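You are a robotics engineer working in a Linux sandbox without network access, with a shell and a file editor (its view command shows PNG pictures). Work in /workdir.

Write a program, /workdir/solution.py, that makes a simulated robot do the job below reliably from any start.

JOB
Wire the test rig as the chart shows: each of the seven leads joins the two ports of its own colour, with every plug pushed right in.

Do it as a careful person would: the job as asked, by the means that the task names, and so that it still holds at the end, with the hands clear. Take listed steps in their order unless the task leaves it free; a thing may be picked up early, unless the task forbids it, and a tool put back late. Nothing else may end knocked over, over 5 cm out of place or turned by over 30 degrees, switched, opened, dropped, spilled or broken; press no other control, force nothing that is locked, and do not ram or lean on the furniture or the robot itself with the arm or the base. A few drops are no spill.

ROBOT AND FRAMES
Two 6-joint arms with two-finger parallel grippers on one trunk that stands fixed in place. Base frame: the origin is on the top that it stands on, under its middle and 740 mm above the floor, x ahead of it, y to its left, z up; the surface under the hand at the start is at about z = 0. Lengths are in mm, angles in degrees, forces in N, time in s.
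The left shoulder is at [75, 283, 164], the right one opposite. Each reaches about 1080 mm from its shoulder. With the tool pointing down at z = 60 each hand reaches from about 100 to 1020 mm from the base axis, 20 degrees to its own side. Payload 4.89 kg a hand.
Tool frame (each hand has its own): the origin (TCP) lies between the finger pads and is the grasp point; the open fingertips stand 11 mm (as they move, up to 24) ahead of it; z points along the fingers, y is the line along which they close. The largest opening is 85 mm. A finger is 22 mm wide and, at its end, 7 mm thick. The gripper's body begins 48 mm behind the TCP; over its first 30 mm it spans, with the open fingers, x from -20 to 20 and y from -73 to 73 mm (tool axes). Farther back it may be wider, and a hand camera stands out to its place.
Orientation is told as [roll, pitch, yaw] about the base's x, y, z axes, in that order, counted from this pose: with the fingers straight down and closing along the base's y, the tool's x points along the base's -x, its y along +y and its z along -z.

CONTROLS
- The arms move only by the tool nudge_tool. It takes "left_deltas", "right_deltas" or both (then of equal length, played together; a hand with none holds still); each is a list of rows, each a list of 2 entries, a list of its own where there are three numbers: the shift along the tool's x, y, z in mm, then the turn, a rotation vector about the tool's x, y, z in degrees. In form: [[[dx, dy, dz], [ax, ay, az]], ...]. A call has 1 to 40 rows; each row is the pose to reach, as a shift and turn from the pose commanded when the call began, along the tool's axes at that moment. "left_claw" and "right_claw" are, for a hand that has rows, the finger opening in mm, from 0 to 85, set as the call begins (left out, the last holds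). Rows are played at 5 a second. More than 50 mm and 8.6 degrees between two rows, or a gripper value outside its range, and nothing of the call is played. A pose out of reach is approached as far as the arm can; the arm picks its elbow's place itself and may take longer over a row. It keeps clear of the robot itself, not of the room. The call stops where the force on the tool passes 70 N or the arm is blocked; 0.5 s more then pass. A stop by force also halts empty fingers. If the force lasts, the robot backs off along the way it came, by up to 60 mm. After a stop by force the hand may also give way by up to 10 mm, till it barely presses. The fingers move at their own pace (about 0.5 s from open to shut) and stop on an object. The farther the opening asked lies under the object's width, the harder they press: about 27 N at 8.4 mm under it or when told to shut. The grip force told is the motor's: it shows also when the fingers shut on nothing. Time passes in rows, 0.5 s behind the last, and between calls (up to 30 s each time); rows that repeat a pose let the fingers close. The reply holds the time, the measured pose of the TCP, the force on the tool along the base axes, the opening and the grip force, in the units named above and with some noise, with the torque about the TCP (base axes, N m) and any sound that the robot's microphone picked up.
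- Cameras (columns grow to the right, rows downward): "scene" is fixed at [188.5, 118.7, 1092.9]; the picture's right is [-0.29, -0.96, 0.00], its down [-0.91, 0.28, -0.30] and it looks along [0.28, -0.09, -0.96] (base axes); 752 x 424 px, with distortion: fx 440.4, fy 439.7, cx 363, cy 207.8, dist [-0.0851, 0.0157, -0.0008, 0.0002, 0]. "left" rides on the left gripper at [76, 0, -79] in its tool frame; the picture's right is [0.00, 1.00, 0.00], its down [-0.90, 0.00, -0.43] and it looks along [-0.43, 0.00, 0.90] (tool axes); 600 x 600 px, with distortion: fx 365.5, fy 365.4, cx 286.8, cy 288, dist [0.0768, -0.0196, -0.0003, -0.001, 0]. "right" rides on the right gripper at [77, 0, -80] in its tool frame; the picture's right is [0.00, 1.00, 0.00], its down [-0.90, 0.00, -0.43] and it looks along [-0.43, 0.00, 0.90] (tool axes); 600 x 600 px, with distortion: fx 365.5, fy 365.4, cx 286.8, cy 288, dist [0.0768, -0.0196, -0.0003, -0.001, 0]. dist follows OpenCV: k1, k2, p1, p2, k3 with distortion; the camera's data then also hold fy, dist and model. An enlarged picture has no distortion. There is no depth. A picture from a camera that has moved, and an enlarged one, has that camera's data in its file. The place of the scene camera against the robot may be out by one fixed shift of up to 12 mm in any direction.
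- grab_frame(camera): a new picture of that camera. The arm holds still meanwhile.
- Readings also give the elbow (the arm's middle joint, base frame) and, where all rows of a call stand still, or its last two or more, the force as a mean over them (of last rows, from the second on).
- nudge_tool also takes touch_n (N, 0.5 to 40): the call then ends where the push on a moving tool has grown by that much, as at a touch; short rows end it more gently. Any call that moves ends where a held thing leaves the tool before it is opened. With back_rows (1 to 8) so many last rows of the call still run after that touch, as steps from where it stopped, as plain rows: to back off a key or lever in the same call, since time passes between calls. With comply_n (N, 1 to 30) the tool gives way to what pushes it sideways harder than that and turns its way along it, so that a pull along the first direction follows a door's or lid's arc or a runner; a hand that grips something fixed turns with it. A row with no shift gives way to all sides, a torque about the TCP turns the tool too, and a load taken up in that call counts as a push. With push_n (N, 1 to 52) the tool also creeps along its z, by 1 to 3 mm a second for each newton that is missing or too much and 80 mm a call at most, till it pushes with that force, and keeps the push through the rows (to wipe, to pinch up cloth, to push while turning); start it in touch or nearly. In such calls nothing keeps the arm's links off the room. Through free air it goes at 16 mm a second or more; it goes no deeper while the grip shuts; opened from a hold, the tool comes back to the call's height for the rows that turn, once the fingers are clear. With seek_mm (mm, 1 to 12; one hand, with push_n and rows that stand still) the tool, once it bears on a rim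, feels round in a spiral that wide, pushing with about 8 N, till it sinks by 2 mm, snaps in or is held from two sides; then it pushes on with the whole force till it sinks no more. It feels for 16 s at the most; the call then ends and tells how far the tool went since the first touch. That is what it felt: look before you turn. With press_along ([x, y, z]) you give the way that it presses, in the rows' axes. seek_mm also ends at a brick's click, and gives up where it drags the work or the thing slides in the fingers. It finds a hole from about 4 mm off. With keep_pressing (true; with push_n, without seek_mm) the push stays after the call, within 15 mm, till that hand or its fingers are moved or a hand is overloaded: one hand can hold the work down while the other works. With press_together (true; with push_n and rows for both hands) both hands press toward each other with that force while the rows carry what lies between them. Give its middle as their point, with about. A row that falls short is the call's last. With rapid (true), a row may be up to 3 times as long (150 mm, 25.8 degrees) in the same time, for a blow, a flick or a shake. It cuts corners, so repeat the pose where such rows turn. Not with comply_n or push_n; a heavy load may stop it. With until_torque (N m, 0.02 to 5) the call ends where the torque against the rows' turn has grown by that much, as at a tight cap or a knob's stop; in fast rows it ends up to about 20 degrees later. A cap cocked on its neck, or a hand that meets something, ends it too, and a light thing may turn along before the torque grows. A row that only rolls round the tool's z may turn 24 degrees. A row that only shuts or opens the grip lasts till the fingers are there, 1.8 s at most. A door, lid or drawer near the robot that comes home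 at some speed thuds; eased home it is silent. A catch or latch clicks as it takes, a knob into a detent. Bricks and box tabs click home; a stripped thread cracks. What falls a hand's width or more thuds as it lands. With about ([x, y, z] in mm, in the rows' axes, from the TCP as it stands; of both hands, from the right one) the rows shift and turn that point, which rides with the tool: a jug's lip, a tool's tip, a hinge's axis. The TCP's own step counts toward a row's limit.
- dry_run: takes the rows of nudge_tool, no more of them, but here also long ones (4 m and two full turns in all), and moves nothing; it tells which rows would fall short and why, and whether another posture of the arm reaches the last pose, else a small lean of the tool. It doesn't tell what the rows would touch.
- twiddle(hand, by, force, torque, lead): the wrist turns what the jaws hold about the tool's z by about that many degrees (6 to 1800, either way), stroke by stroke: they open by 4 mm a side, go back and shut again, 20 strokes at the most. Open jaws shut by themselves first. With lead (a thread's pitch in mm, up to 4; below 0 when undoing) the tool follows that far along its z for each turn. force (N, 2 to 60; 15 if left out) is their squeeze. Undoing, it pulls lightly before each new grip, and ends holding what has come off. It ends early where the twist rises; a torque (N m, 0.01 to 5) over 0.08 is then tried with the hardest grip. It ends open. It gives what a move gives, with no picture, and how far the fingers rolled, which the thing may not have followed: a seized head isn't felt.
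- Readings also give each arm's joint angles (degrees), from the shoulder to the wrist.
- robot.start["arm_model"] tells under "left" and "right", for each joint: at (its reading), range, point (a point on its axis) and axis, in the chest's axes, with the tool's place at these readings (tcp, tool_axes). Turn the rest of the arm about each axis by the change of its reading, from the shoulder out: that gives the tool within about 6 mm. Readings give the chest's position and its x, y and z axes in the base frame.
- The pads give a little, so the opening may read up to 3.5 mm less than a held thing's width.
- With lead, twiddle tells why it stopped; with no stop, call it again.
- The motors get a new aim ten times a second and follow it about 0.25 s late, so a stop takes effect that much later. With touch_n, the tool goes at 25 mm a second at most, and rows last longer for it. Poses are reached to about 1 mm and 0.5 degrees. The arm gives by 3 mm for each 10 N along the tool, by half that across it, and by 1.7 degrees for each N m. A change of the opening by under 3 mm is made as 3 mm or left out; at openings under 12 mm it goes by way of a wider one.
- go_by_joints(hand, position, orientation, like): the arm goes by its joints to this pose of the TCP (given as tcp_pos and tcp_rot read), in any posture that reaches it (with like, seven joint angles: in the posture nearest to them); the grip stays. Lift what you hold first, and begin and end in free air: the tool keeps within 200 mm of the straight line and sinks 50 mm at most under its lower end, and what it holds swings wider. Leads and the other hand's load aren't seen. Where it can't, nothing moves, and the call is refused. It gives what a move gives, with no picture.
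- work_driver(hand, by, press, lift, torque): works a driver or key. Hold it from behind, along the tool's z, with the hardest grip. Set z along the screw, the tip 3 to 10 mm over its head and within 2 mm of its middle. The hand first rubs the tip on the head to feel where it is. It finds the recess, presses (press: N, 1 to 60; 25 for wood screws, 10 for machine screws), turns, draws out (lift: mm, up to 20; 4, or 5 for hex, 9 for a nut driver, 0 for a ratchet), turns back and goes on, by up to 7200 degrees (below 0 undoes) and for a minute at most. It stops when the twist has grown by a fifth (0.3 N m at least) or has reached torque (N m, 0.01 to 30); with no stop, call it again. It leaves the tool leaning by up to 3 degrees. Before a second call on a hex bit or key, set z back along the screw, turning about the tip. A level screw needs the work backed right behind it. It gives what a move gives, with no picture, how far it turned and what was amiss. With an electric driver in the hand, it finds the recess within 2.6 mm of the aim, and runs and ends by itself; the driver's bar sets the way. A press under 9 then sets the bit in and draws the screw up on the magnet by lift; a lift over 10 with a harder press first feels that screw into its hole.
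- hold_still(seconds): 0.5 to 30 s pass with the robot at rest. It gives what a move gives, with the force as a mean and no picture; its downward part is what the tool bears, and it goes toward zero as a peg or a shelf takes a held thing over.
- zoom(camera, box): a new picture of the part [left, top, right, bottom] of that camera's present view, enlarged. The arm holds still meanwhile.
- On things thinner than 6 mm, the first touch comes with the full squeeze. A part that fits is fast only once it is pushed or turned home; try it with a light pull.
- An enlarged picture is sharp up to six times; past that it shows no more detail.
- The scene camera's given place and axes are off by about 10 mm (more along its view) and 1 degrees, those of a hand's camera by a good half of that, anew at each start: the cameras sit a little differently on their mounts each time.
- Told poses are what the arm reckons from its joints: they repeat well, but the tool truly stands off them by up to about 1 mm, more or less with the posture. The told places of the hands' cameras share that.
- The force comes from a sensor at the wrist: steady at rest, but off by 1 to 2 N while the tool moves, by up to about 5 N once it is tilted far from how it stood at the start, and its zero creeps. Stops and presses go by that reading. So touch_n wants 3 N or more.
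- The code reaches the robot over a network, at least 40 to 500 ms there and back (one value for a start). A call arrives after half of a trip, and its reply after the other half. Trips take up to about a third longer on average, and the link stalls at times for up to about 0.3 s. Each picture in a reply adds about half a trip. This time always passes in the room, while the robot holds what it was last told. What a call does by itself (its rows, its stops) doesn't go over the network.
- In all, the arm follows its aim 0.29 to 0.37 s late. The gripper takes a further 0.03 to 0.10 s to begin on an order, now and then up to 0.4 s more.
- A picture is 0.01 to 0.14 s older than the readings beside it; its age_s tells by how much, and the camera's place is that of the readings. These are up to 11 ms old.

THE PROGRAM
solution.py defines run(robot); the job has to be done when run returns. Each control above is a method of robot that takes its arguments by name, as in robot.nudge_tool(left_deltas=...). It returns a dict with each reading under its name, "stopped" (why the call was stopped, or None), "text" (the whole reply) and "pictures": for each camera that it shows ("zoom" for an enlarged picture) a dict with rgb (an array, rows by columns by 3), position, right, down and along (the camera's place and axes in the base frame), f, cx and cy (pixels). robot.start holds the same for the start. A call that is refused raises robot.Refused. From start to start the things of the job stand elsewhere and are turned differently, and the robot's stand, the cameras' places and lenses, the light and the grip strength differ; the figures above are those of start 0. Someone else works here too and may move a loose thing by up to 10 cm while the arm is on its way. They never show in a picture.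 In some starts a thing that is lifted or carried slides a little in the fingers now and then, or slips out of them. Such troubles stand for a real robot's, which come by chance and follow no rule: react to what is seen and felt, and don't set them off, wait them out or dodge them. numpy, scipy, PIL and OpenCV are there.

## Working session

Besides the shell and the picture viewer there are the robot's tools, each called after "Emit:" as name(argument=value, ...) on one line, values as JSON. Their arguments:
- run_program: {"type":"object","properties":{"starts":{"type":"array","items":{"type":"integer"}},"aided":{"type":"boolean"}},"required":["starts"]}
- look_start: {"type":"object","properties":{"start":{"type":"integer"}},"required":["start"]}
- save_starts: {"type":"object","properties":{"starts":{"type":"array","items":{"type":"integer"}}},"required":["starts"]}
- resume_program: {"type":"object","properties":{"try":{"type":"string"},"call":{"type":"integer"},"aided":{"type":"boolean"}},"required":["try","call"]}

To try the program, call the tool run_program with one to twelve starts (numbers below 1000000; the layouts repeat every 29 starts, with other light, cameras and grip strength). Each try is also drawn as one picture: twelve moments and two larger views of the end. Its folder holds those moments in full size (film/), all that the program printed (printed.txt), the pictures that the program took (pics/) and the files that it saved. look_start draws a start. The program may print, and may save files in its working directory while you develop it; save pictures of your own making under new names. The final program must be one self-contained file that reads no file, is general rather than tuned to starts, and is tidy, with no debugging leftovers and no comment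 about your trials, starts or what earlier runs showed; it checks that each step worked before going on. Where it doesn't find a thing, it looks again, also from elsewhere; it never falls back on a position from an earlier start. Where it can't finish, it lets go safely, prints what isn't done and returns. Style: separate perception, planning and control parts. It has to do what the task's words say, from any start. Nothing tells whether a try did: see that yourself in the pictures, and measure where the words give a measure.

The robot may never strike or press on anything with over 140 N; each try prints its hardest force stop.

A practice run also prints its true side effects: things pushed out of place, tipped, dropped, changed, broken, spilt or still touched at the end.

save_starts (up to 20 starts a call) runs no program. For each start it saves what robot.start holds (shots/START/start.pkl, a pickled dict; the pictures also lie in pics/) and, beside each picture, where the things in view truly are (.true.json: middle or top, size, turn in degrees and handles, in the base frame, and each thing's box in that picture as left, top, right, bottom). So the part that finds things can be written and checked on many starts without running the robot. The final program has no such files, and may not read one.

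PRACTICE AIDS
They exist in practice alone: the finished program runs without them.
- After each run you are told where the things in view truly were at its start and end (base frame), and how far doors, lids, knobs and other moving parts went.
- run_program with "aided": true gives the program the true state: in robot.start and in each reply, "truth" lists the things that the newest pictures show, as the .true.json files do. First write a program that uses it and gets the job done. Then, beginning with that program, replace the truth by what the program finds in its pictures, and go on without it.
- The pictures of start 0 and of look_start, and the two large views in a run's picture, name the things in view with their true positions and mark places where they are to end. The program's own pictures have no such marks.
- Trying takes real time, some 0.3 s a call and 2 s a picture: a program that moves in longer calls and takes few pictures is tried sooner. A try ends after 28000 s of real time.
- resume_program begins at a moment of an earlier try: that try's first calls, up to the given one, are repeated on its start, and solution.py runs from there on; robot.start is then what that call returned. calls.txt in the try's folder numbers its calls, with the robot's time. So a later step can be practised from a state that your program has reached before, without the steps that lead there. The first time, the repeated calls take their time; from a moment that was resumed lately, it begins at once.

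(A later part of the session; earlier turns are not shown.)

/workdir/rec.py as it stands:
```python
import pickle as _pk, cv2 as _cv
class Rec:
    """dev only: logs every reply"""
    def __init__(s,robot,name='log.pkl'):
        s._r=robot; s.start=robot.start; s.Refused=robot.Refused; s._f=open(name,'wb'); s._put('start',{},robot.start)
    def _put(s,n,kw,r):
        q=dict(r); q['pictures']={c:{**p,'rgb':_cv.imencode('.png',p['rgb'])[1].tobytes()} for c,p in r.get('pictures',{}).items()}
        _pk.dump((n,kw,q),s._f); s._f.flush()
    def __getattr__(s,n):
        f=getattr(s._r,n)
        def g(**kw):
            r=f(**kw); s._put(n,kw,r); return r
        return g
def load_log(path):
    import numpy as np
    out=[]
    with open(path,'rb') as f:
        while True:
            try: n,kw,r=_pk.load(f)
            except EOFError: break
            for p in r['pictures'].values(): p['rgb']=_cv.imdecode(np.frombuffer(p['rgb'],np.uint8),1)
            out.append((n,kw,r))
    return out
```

View /workdir/v/a.png

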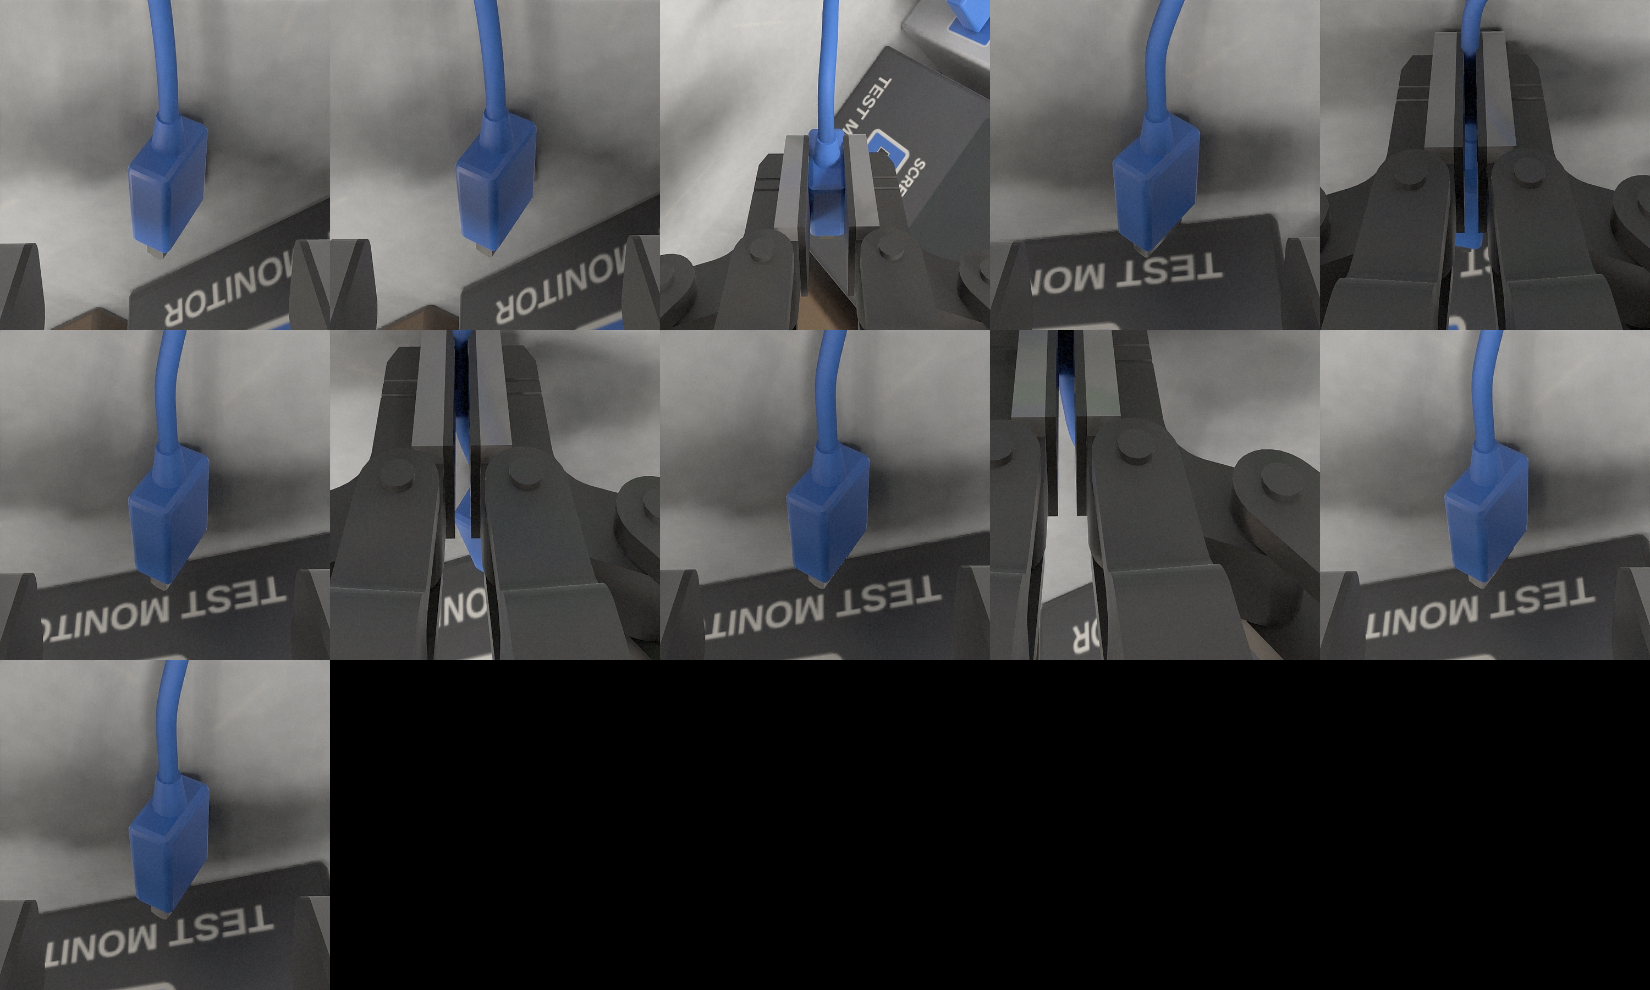

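```bash
cd /workdir && ls && wc -l src/* && cat build.py
```

```text
__pycache__
anom.py
build.py
calls.py
core.py
dev.py
exp1.py
exp10.py
exp11.py
exp12.py
exp13.py
exp2.py
exp3.py
exp4.py
exp5.py
exp6.py
exp7.py
exp8.py
exp9.py
final_A.py
held.pkl
keep_026.py
lib0.py
lib1.py
mont.py
old
old2
old3
old4
old5_rake
old6
pics
ports.pkl
qs.py
rec.py
rigs.py
runs
shifts.pkl
shots
solution.py
src
start0
stops.py
t1.py
t10.py
t11.py
t12.py
t13.py
t14.py
t15.py
t16.py
t17.py
t18.py
t19.py
t2.py
t20.py
t21.py
t22.py
t23.py
t24.py
t25.py
t26.py
t3.py
t4.py
t5.py
t6.py
t7.py
t8.py
t9.py
tops.py
track.py
v
verify.py
verify2.py
zs.py
  111 src/10_base.py
  194 src/20_view.py
  218 src/30_table.py
  134 src/35_fit.py
  131 src/40_room.py
  164 src/50_plan.py
  160 src/60_control.py
  249 src/65_handle.py
   68 src/70_ports.py
  125 src/80_work.py
   15 src/90_run.py
 1569 total
import sys,glob
dev=sys.argv[1:] 
src=''.join(open(f).read() for f in sorted(glob.glob('src/*.py')))
open('core.py','w').write(src)
if dev:
    src+='\n'+open('rec.py').read()
    for d in dev:
        if d!='rec': src+='\n'+open(d).read()
    src+='\n_run=run\ndef run(robot):\n    _run(Rec(robot))\n'
open('solution.py','w').write(src)
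```

```bash
cd /workdir && cat src/50_plan.py
```

```text
# =============================================================================
# Planning: what to take next, how, and where to bring it
# =============================================================================

@dataclass
class Hold:
    """A way to take hold of something that lies on the table."""
    point: np.ndarray               # on the thing's axis, midway between the pads
    yaw: float
    tilt: float
    opening: float
    cost: float = 0.0
    entry: np.ndarray = field(default_factory=lambda: np.zeros(3))      # to where nothing hangs in the way

    def pose(self, lift=0.0, offset=0.0):
        """The tool's pose with the fingertips that far above the table."""
        place, axes = pose_over(self.point, self.yaw, self.tilt, 0.0)
        return place + lift * UP + offset, axes


@dataclass
class Step:
    """Put a plug into a port, or bring it to a goal where it is easier to take."""
    plug: Plug
    hold: Hold
    cost: float
    port: Port = None
    goal: Hold = None


class Planner:
    """Plans for one loose plug. Costs are in square millimetres of things in the way, or as much in trouble."""

    def __init__(self, room, table, plug, port, failures):
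        self.room, self.table, self.plug, self.port = room, table, plug, port
        self.stances = room.stances(port)
        self.near = table.surroundings(plug)
        self.failures = [step for step in failures if step.plug.colour == plug.colour]

    def footing(self, point, yaw, width):
        """The opening with which the fingers meet the least on the table, and its cost."""
        options = []
        for gap in (5.0, 3.5, 2.0):
            across = np.arange(width / 2 + 2.0, width / 2 + gap + FINGER_THICK + 0.5)
            area = self.near.lying.total(point, yaw, steps(FINGER_HALF, 1.0), np.r_[-across, across])[0]
            options.append((area + 5.0 - gap, width + 2 * gap))
        cost, opening = min(options)
        tried = sum(np.linalg.norm(step.hold.point - point) < 5.0 for step in self.failures)
        return opening, cost + 15.0 * tried

    def entries(self, point, yaw):
        """Offsets at which shut fingers can come down, and the plug can go up, past the hanging cords."""
        plug, hanging = self.plug, self.near.hanging
        offsets = plane_grid(np.zeros(3), heading(yaw), heading(yaw + 90.0), steps(36, 6.0), steps(36, 4.0))
        tip = plug.at(plug.kind.pin_length)
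        offsets = offsets[offsets[..., 0] < max(self.room.map.face_x - 30.0 - tip[0], 0.1)]
        costs = (0.15 * np.linalg.norm(offsets, axis=1)
                 + 0.30 * hanging.total(point + offsets, yaw, steps(12, 1.0), steps(7, 1.0))
                 + 0.03 * hanging.total(point + offsets, yaw, steps(15, 1.0), steps(13, 1.0))
                 + 0.05 * hanging.total(plug.front + offsets, plug.yaw, np.arange(-BODY, plug.kind.pin_length),
                                        steps(plug.kind.width / 2, 1.0)))
        return [(costs[index], offsets[index]) for index in np.argsort(costs)[:40]]

    def workable(self, holds):
        """The holds that the arm has room for, each with its way in, the cheapest first."""
        entries, found = {}, []
        for hold in sorted(holds, key=lambda hold: hold.cost):
            if len(found) == 4:
                break
            if not all(self.room.allows(*hold.pose(lift), hold.opening) for lift in (0.0, SLIDE)):
                continue
            spot = (*hold.point, hold.yaw)
            if spot not in entries:
                entries[spot] = self.entries(hold.point, hold.yaw)
            for cost, entry in entries[spot]:
                if all(self.room.allows(*hold.pose(LOW, entry * share), hold.opening) for share in (1.0, 0.5)):
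                    found.append(replace(hold, cost=hold.cost + cost, entry=entry))
                    break
        return sorted(found, key=lambda hold: hold.cost)

    def insertion(self):
        """The best way to put the plug into its port, if there is one."""
        plug, holds = self.plug, []
        for extra, setback, tilt in self.stances:
            opening, cost = self.footing(plug.at(-setback), plug.yaw, plug.kind.width)
            holds.append(Hold(plug.at(-setback), plug.yaw, tilt, opening, cost + extra))
        tried = sum(np.linalg.norm(step.plug.middle - plug.middle) < 30.0 for step in self.failures if step.port)
        return next((Step(plug, hold, hold.cost + 12.0 * tried, self.port) for hold in self.workable(holds)), None)

    def shift(self):
        """The best way to bring the plug to a better place, by its body or by its cord, if there is one."""
        plug, spots = self.plug, []
        for skew in {0.0, 25.0 * np.sign(plug.yaw) * (30.0 < abs(plug.yaw) < 130.0)}:      # the fingers turn it
            spots += [(plug.at(-setback), plug.yaw - skew, plug.kind.width + 0.48 * abs(skew),
                       abs(setback - 16) / 4 + abs(skew) / 5) for setback in range(4, 21 if skew else 33, 4)]
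        for index, (point, yaw) in enumerate(self.table.trace_cord(plug, 320.0)[2::2]):
            covered = self.near.hanging.total(point, yaw, steps(FINGER_HALF, 1.0), steps(7, 1.0))[0]
            spots.append((point, yaw, CORD + 3.0, 12.0 + index + min(0.3 * covered, 18.0)))
        holds = []
        for point, yaw, width, extra in spots:
            opening, cost = self.footing(point, yaw, width)
            holds += [Hold(point, wrap(yaw + half_turn), tilt, opening, cost + extra + abs(tilt) / 5)
                      for half_turn in (0.0, 180.0) if abs(wrap(yaw + half_turn)) < 110.0
                      for tilt in (20, 10, 0, -10, -20, -30)]
        return min(filter(None, map(self.shift_with, self.workable(holds))), key=lambda step: step.cost, default=None)

    def handy(self, middle, yaw):
        """Whether a plug that lies like that can be taken for its port with room to spare."""
        tilt = max(min((tilt for _, setback, tilt in self.stances if setback < 26.0), default=0), 10)
        hold = Hold(middle - 18.0 * AHEAD, yaw, tilt, self.plug.kind.width + 10.0)
        return self.room.allows(*hold.pose(), hold.opening)

    def shift_with(self, hold):
        """The step that brings the plug to the freest place that this hold can bring it to."""
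        plug = self.plug
        offsets = plane_grid(np.zeros(3), AHEAD, LEFT, steps(120, 10.0), steps(80, 10.0)).reshape(-1, 3)
        lengths = np.linalg.norm(offsets, axis=1)
        lead = hold.point - plug.middle
        if np.linalg.norm(lead) > BODY:             # a cord can only pull
            useful = (lengths > 45.0) & (lengths < 85.0) & (offsets @ lead > 0.3 * lengths * np.linalg.norm(lead))
            yaw, swing = plug.yaw, 0.0
        else:
            useful = lengths > 25.0
            yaw = plug.yaw + wrap(2.0 * (hold.yaw - plug.yaw)) / 2.0
            swing = float(np.clip(-yaw, -30.0, 30.0))
        offsets, lengths, middles = offsets[useful], lengths[useful], plug.middle + offsets[useful]
        crowding = sum(weight * layer.blurred(14.0).read(middles[None])[0] for weight, layer in
                       ((1.0, self.near.foreign), (0.3, self.near.lying), (0.7, self.near.hanging)))
        costs = 20.0 + hold.cost + 60.0 * crowding + 0.03 * lengths + abs(yaw + swing) / 30.0
        options = []
        for index in np.argsort(costs):
            goal = replace(hold, point=hold.point + offsets[index], yaw=hold.yaw + swing)
            if middles[index, 0] < self.room.map.face_x - 60.0 and self.room.allows(*goal.pose(), goal.opening):
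                handy = self.handy(middles[index], yaw + swing)
                options.append(Step(plug, hold, costs[index] + (0.0 if handy else 30.0), goal=goal))
                if handy:
                    break
        return min(options, key=lambda step: step.cost, default=None)


def harm(step, loose):
    """How much the cord that will hang from the step's port gets in the way of the other loose plugs."""
    return sum(6.0 * np.exp(-((plug.middle[1] - step.port.place[1]) / 22.0) ** 2)
               for plug in loose if plug is not step.plug)


def next_step(rooms, table, loose, free, failures):
    """The step to take now. A plug that can't go in from where it lies is moved before it gets hemmed in."""
    options = []
    for colour, ports in free.items():
        plugs = sorted((plug for plug in loose if plug.colour == colour), key=lambda plug: -plug.middle[1])
        if len(plugs) < len(ports):
            ports = sorted(ports, key=lambda port: sum(abs(port.place[1] - plug.middle[1]) for plug in plugs))
        for plug, port in zip(plugs, ports):
            planner = Planner(rooms[colour], table, plug, port, failures)
            step = planner.insertion()
            if step:
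                options.append((step.cost + harm(step, loose), step))
            shift = planner.shift() if not step or step.cost > 20.0 else None
            if shift:
                options.append((shift.cost if step else shift.cost - 35.0, shift))
    return min(options, key=lambda option: option[0], default=(None, None))[1]
```

```bash
cd /workdir && cat src/10_base.py src/40_room.py src/60_control.py
```

```text
"""Wire the test rig: push both plugs of each lead into the two ports of its colour.

Lengths are in mm, angles in degrees and forces in N; places are in the base frame.
"""
from dataclasses import dataclass, field, replace

import cv2
import numpy as np
from scipy import ndimage
from scipy.optimize import least_squares
from scipy.spatial.transform import Rotation


# =============================================================================
# The parts, the hand, and geometry
# =============================================================================

@dataclass(frozen=True)
class Kind:
    """A kind of plug: a boot, a body and a pin, one behind the other."""
    width: float
    height: float
    pin_width: float
    pin_height: float
    pin_length: float
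    collar: float = 0.0             # length of the metal ring that ends the body
    dent: float = 0.0               # how much of each side is hidden in the pads

    @property
    def flat(self):
        return self.width > self.height

    @property
    def held(self):
        return replace(self, dent=0.5 if self.flat else 0.4)


PHONO = Kind(11.3, 11.3, 3.0, 3.0, 9.2, collar=4.0)
KINDS = {
    "purple": Kind(16.0, 9.0, 12.0, 4.5, 8.0),
    "black": Kind(10.0, 10.0, 5.3, 5.3, 8.5),
    "yellow": PHONO,
    "white": PHONO,
    "red": PHONO,
    "blue": Kind(20.0, 10.0, 14.0, 4.5, 8.0),
    "green": Kind(9.0, 9.0, 3.2, 3.2, 13.5),
}
BODY, BOOT, CORD = 28.7, 9.2, 4.0   # body length, boot length, cord thickness
BOOT_WIDTHS = (5.2, 7.6)            # at the cord and at the body
PATCH = (28.0, 24.0)                # the coloured patch round a port
PORT_HEIGHT = 42.0                  # above the table
HUES = {"red": 5, "yellow": 50, "green": 130, "blue": 220, "purple": 275}

SERVES = {"left": ("purple", "black", "yellow", "white"), "right": ("red", "blue", "green")}
OUTWARD = {"left": 1.0, "right": -1.0}
FINGER_TIP = 24.0                   # ahead of the TCP, at small openings
FINGER_HALF = 11.0                  # half a finger's width
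FINGER_THICK = 7.0
LENS = np.array([77.0, 0.0, -80.0])           # the hand camera, in the tool frame
LENS_AXIS = np.array([-0.43, 0.0, 0.903])

ARM_FOOT = np.array([60.0, 420.0, 164.0])     # the left arm's first joint, at shoulder height
UPPER_ARM, FOREARM = 425.0, 392.0
WRIST = (127.0, 100.0, 242.0)       # the links from the forearm's end to the TCP
TOOL_OFFSET = 134.0                 # of the tool from the first joint's plane, toward the other arm
HOME_LANE = ARM_FOOT[1] - TOOL_OFFSET         # at this y the arm takes up the least room sideways
LEAST_SPAN = 159.0                  # from the shoulder to the forearm's end, with the elbow fully bent
SIDE_ROOM = 208.0                   # free beyond the outermost ports, up to the wall and the rack
RIG_LENGTH = 773.0                  # between its outermost ports
RIG_HEIGHTS = (132.0, 162.0, 102.0)           # the speaker, the monitor, and the other devices,
RIG_STEPS = (49.5, 161.5)                     # which meet this far from the rightmost port

LOW, SLIDE, HIGH = 10.0, 17.0, 58.0           # lifts that clear lying cords, lying plugs, and seated plugs
OVER_EDGE = 25.0                    # a lift that clears a flat plug which stands on its edge
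DEEPER = 8.0                        # a grip that much deeper than one on the table slips less

AHEAD, LEFT, UP = np.eye(3)


def from_rpy(rpy):
    """The tool's axes for a reading of roll, pitch and yaw."""
    return Rotation.from_euler("xyz", rpy, degrees=True).as_matrix() @ np.diag([-1.0, 1.0, -1.0])


def attitude(tilt=0.0, yaw=0.0, roll=0.0):
    """Tool axes with the fingers pointing down and, by tilt, ahead along yaw."""
    return from_rpy([roll, -tilt, yaw])


def turn(rotvec):
    return Rotation.from_rotvec(rotvec, degrees=True).as_matrix()


def turn_between(axes, other):
    """The rotation vector, in the first frame, that leads to the second."""
    return Rotation.from_matrix(axes.T @ other).as_rotvec(degrees=True)


def heading(yaw):
    yaw = np.radians(yaw)
    return np.stack([np.cos(yaw), np.sin(yaw), np.zeros_like(yaw)], -1)


def wrap(angle):
    return (angle + 180.0) % 360.0 - 180.0


def ramp(value, low, high):
    return np.clip((value - low) / (high - low), 0.0, 1.0)


# =============================================================================
# Planning: room for the arms
# =============================================================================

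def arm_joints(side, place, axes):
    """Where the elbow and the forearm's end are for a pose of the tool, and how far the arm is stretched."""
    outward = OUTWARD[side]
    foot = ARM_FOOT * [1.0, outward, 1.0]
    wrist = place - WRIST[2] * axes[:, 2] - foot
    offset = np.arcsin(min(TOOL_OFFSET / np.hypot(*wrist[:2]), 1.0))
    yaw = np.degrees(np.arctan2(wrist[1], wrist[0]) + outward * offset)
    ahead, left = heading(yaw), heading(yaw + 90.0)
    link = np.cross(axes[:, 2], left)
    end = wrist - WRIST[1] * link / np.linalg.norm(link) + WRIST[0] * outward * left
    span = np.hypot(end @ ahead, end[2])
    bend = np.arccos(np.clip((UPPER_ARM ** 2 + span ** 2 - FOREARM ** 2) / (2 * UPPER_ARM * span), -1, 1))
    rise = np.arctan2(end[2], end @ ahead) + bend
    elbow = UPPER_ARM * (np.cos(rise) * ahead + np.sin(rise) * UP) + (end @ left) * left
    return foot + elbow, foot + end, span


def finger_outline(opening, sign):
    """Corner points of one finger with its links, in the tool frame."""
    inner = opening / 2 - 0.5
    levels = [(FINGER_HALF + 1, FINGER_THICK + 2, FINGER_TIP + 1), (FINGER_HALF + 4, 24.0, 5.0), (20.0, 45.0, -40.0)]
    return np.array([[a * x, sign * y, z] for x, thick, z in levels for a in (-1, 1) for y in (inner, inner + thick)])


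def hand_sections(opening):
    """The hand from the wrist to the fingertips: the tool's z, with the half widths along x and y there."""
    half = opening / 2
    return np.array([(-150.0, 53, 35), (-81.2, 53, 35), (-81.1, 37, 35), (-81.0, 20, 45), (-48.0, 20, 73),
                     (-15.0, 15, half + 32), (5.0, FINGER_HALF, half + 20),
                     (FINGER_TIP, FINGER_HALF, half + FINGER_THICK)])


def hand_outline(opening):
    """Corner points of the fingers, the gripper's body and its camera, in the tool frame."""
    boxes = [(0.0, *section) for section in hand_sections(opening)] + [(LENS[0], LENS[2] + 10, 25, 25)]
    return np.array([[middle + a * x, b * y, z] for middle, z, x, y in boxes for a in (-1, 1) for b in (-1, 1)])


def camera_on(target, distance, axes):
    """The tool pose that puts the target in the middle of the hand's picture."""
    return target - axes @ (LENS + distance * LENS_AXIS), axes


def pose_over(point, yaw, tilt, tip_z):
    """The tool's pose with its z through the point and the fingertips down to the height tip_z."""
    axes, lean = attitude(tilt, yaw), np.radians(tilt)
    height = tip_z + FINGER_TIP * np.cos(lean) + (FINGER_HALF - 1.0) * abs(np.sin(lean))
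    return point - axes[:, 2] * (height - point[2]) / np.cos(lean), axes


def pose_at_port(port, setback, tilt, deeper=0.0):
    """The tool's pose with the fingers round a plug that is right in, that far behind its body's front."""
    return pose_over(port.place - setback * AHEAD, 0.0, tilt, port.place[2] - port.kind.height / 2 - deeper)


class Room:
    """What one arm has to keep off: the rig, the plugs in it, the wall or the rack at its side, and itself."""

    def __init__(self, side, port_map, filled):
        self.side, self.map, self.filled = side, port_map, filled

    def end(self):
        """The y of the outermost port."""
        return max((port.place[1] for port in self.map.ports), key=lambda y: y * OUTWARD[self.side])

    def clears_itself(self, place, axes):
        return arm_joints(self.side, place, axes)[2] > LEAST_SPAN

    def clears_side(self, place, axes):
        elbow, wrist, _ = arm_joints(self.side, place, axes)
        limit = self.end() * OUTWARD[self.side] + SIDE_ROOM
        if self.side == "left" and elbow[1] + 68.0 > limit:
            return False
        return wrist[1] * OUTWARD[self.side] + 75.0 < limit

    def clears_rig(self, place, axes, opening, margin=3.5):
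        x, y, z = (place + hand_outline(opening) @ axes.T).T
        right_end = self.end() - RIG_LENGTH * (self.side == "left")
        heights = np.take(RIG_HEIGHTS, np.searchsorted(np.add(RIG_STEPS, [-margin, margin]), y - right_end))
        return not np.any((x > self.map.face_x - margin) & (z < heights))

    def clears_plugs(self, place, axes, opening):
        sections = hand_sections(opening).T
        for port in self.filled:
            if abs(port.place[1] - place[1]) < 90.0:
                half = port.kind.width / 2
                points = port.place + [(-back, side * min(half, 41.0 - back), up) for back in (8, 18, 28, 38)
                                       for side in (-1, 0, 1) for up in (-4, 4)]
                x, y, z = ((points - place) @ axes).T
                if np.any((np.abs(x) < np.interp(z, *sections[:2]) + 2.0) & (z < FINGER_TIP + 2.0)
                          & (np.abs(y) < np.interp(z, *sections[::2]) + 2.0)):
                    return False
        return True

    def allows(self, place, axes, opening):
        """Whether the hand can work at that pose."""
        return (self.clears_rig(place, axes, opening) and self.clears_itself(place, axes)
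                and self.clears_side(place, axes) and self.clears_plugs(place, axes, opening))

    def allows_push(self, port, place, axes, margin=4.5):
        """Whether the hand can bring a plug to the port and push it in, up to that pose."""
        return (self.clears_rig(place, axes, port.kind.width + 8.0, margin) and self.clears_side(place, axes)
                and self.clears_itself(place - (port.kind.pin_length + 6.0) * AHEAD, axes))

    def stances(self, port, deeper=0.0):
        """The setbacks and tilts with which a plug can be pushed into the port, each after its cost."""
        return sorted((abs(tilt - 12) / 4 + abs(setback - 20) / 2, setback, tilt)
                      for setback in (16.0, 19.0, 22.0, 25.0, 28.0) for tilt in (0, 4, 8, 12, 15, 18, 21)
                      if self.allows_push(port, *pose_at_port(port, setback, tilt, deeper)))

    def raised(self, place, axes):
        """The pose, raised as far as the elbow needs."""
        while not self.clears_itself(place, axes):
            place = place + 4.0 * UP
        return place, axes

    def nearest_fit(self, place, axes):
        """A pose to look from, shifted toward the home lane and raised as far as the arm needs."""
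        place = np.array(place, float)
        lane = HOME_LANE * OUTWARD[self.side] + WRIST[2] * axes[1, 2]
        for y in np.linspace(place[1], lane, 20):
            place[1] = y
            if self.clears_side(place, axes):
                break
        return self.raised(place, axes)


# =============================================================================
# Control: the hands
# =============================================================================

class Setback(Exception):
    """A step didn't work; the job goes on from a new look."""


class Mirage(Setback):
    """From close by there is no plug where the view from above showed one."""


class Hand:
    """One arm with its gripper and camera. It keeps track of the pose that was last commanded."""

    def __init__(self, robot, side, filled):
        self.robot, self.side = robot, side
        self.reply = robot.start
        self.aim, self.aim_axes = self.pose()
        self.map = PortMap()
        self.room = Room(side, self.map, filled)
        self.sounds = []

    def pose(self):
        return np.array(self.reply[self.side + "_tcp_pos"], float), from_rpy(self.reply[self.side + "_tcp_rot"])

    @property
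    def force(self):
        return np.array(self.reply[self.side + "_contact_force"], float)

    @property
    def opening(self):
        return float(self.reply[self.side + "_gripper_width"])

    def path(self, poses, step):
        """Poses no more than a step apart, from the present aim through the given ones."""
        path = [(self.aim, self.aim_axes)]
        for place, axes in poses:
            start, start_axes = path[-1]
            shift, swing = np.asarray(place, float) - start, turn_between(start_axes, axes)
            count = max(int(np.ceil(max(np.linalg.norm(shift) / step, np.linalg.norm(swing) / 8.0) - 0.01)), 1)
            path += [(start + shift * k / count, start_axes @ turn(swing * k / count)) for k in range(1, count + 1)]
        return path[1:]

    def rows(self, path):
        return [[(self.aim_axes.T @ (place - self.aim)).tolist(), turn_between(self.aim_axes, axes).tolist()]
                for place, axes in path]

    def route(self, goal):
        """Poses that lead to the goal without brushing the rig, by a detour in front of it if need be."""
        for stand_off in (0.0, 60.0, 90.0, 120.0):
            poses = [([min(place[0], self.map.face_x - stand_off), *place[1:]], axes)
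                     for place, axes in ((self.aim, self.aim_axes), goal) if stand_off] + [goal]
            if all(self.room.clears_rig(place, axes, self.opening) for place, axes in self.path(poses, 15.0)[2:-2]):
                break
        return [self.room.raised(*pose) for pose in self.path(poses, 40.0)]

    def reaches(self, *poses):
        text = self.robot.dry_run(**{self.side + "_deltas": self.rows(poses)})["text"]
        return "fall short" not in text

    def move(self, *poses, step=40.0, opening=None, touch=None):
        """Go through the poses, or hold still. Tells whether the last pose was reached."""
        path = self.path(poses or [(self.aim, self.aim_axes)], step)
        options = {} if touch is None else {"touch_n": touch}
        if opening is not None:
            options[self.side + "_claw"] = min(float(opening), 85.0)
        for first in range(0, len(path), 40):
            part = path[first:first + 40]
            reply = self.robot.nudge_tool(**{self.side + "_deltas": self.rows(part)}, **options)
            if not self.take_in(reply, part):
                return False
        return True

    def must_move(self, *poses, **options):
        if not self.move(*poses, **options):
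            raise Setback(self.reply["stopped"] or "the pose is out of reach")

    def set_fingers(self, opening):
        """Open or shut the fingers where they are, without pushing on anything."""
        place = self.pose()[0] if np.linalg.norm(self.force) > 4.0 else self.aim
        self.move(*[(place, self.aim_axes)] * 2, opening=opening)

    def give_slack(self):
        """Yield to what holds the hand back; a cord that has caught on a finger drops off once it is slack."""
        pull = np.linalg.norm(self.force)
        if pull > 4.0:
            self.move((self.aim + 22.0 * self.force / pull, self.aim_axes), step=8.0, touch=min(pull + 6.0, 40.0))

    def seek(self, force, width):
        """Feel round for a hole ahead, and press into it."""
        reply = self.robot.nudge_tool(**{self.side + "_deltas": [[[0, 0, 0], [0, 0, 0]]] * 3}, push_n=force,
                                      seek_mm=width, press_along=(self.aim_axes.T @ AHEAD).tolist())
        self.take_in(reply, [self.pose()])
        self.aim, self.aim_axes = self.pose()

    def take_in(self, reply, path):
        """Bring the aim up to date after a call that played the path."""
        self.reply = reply
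        self.sounds += [str(reply["heard"])] if "heard" in reply else []
        place, axes = self.pose()
        if reply["stopped"] and "row's line" in reply["stopped"]:
            fine = self.path(path, 0.1)
            self.aim, self.aim_axes = min(fine, key=lambda pose: np.linalg.norm(pose[0] - place))
            return False
        if reply["stopped"] or self.side + " hand out of reach" in reply["text"]:
            self.aim, self.aim_axes = place, axes
            return False
        self.aim, self.aim_axes = path[-1]
        if np.linalg.norm(self.force) < 5.0:
            share = 1.0 if np.linalg.norm(place - self.aim) > 2.0 else 0.2
            self.aim = self.aim + share * (place - self.aim)
            self.aim_axes = self.aim_axes @ turn(share * turn_between(self.aim_axes, axes))
        return True

    def view_of(self, picture):
        place, axes = self.pose()
        fingers = [place + finger_outline(self.opening, sign) @ axes.T for sign in (-1, 1)]
        return View(picture, self.map.mount, fingers)

    def look(self):
        return self.view_of(self.robot.grab_frame(camera=self.side)["pictures"][self.side])

    def look_closely(self, point, radius):
        """An enlarged picture of what lies within the radius of a point."""
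        picture = self.robot.start["pictures"][self.side]
        place, axes = self.pose()
        start_place = np.array(self.robot.start[self.side + "_tcp_pos"], float)
        start_axes = from_rpy(self.robot.start[self.side + "_tcp_rot"])
        as_at_start = start_place + start_axes @ axes.T @ (point - place)
        view = View(picture, self.map.mount)
        size = view.rgb.shape[0]
        half = np.clip(radius * view.focal[0] / np.linalg.norm(as_at_start - view.place), size / 12, size / 2)
        middle = np.clip(view.project(as_at_start), half, size - half)
        box = [int(v) for v in (*(middle - half), *(middle + half))]
        return self.view_of(self.robot.zoom(camera=self.side, box=box)["pictures"]["zoom"])


def move_together(ways, opening=85.0):
    """Move empty hands at once, each through its own poses, no farther than to a touch."""
    paths = {hand: hand.path(poses, 40.0) for hand, poses in ways.items()}
    length = max(len(path) for path in paths.values())
    options = {"touch_n": 10.0}
    for hand, path in paths.items():
        options[hand.side + "_deltas"] = hand.rows(path + path[-1:] * (length - len(path)))
        options[hand.side + "_claw"] = opening
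    reply = next(iter(ways)).robot.nudge_tool(**options)
    return all([hand.take_in(reply, path) for hand, path in paths.items()])


def travel(goals, opening=85.0):
    """Bring empty hands to their goals, shedding cords that hold them back. Tells whether they got there."""
    for _ in range(4):
        if move_together({hand: hand.route(goal) for hand, goal in goals.items()}, opening):
            return True
        for hand in goals:
            hand.give_slack()
    return False
```

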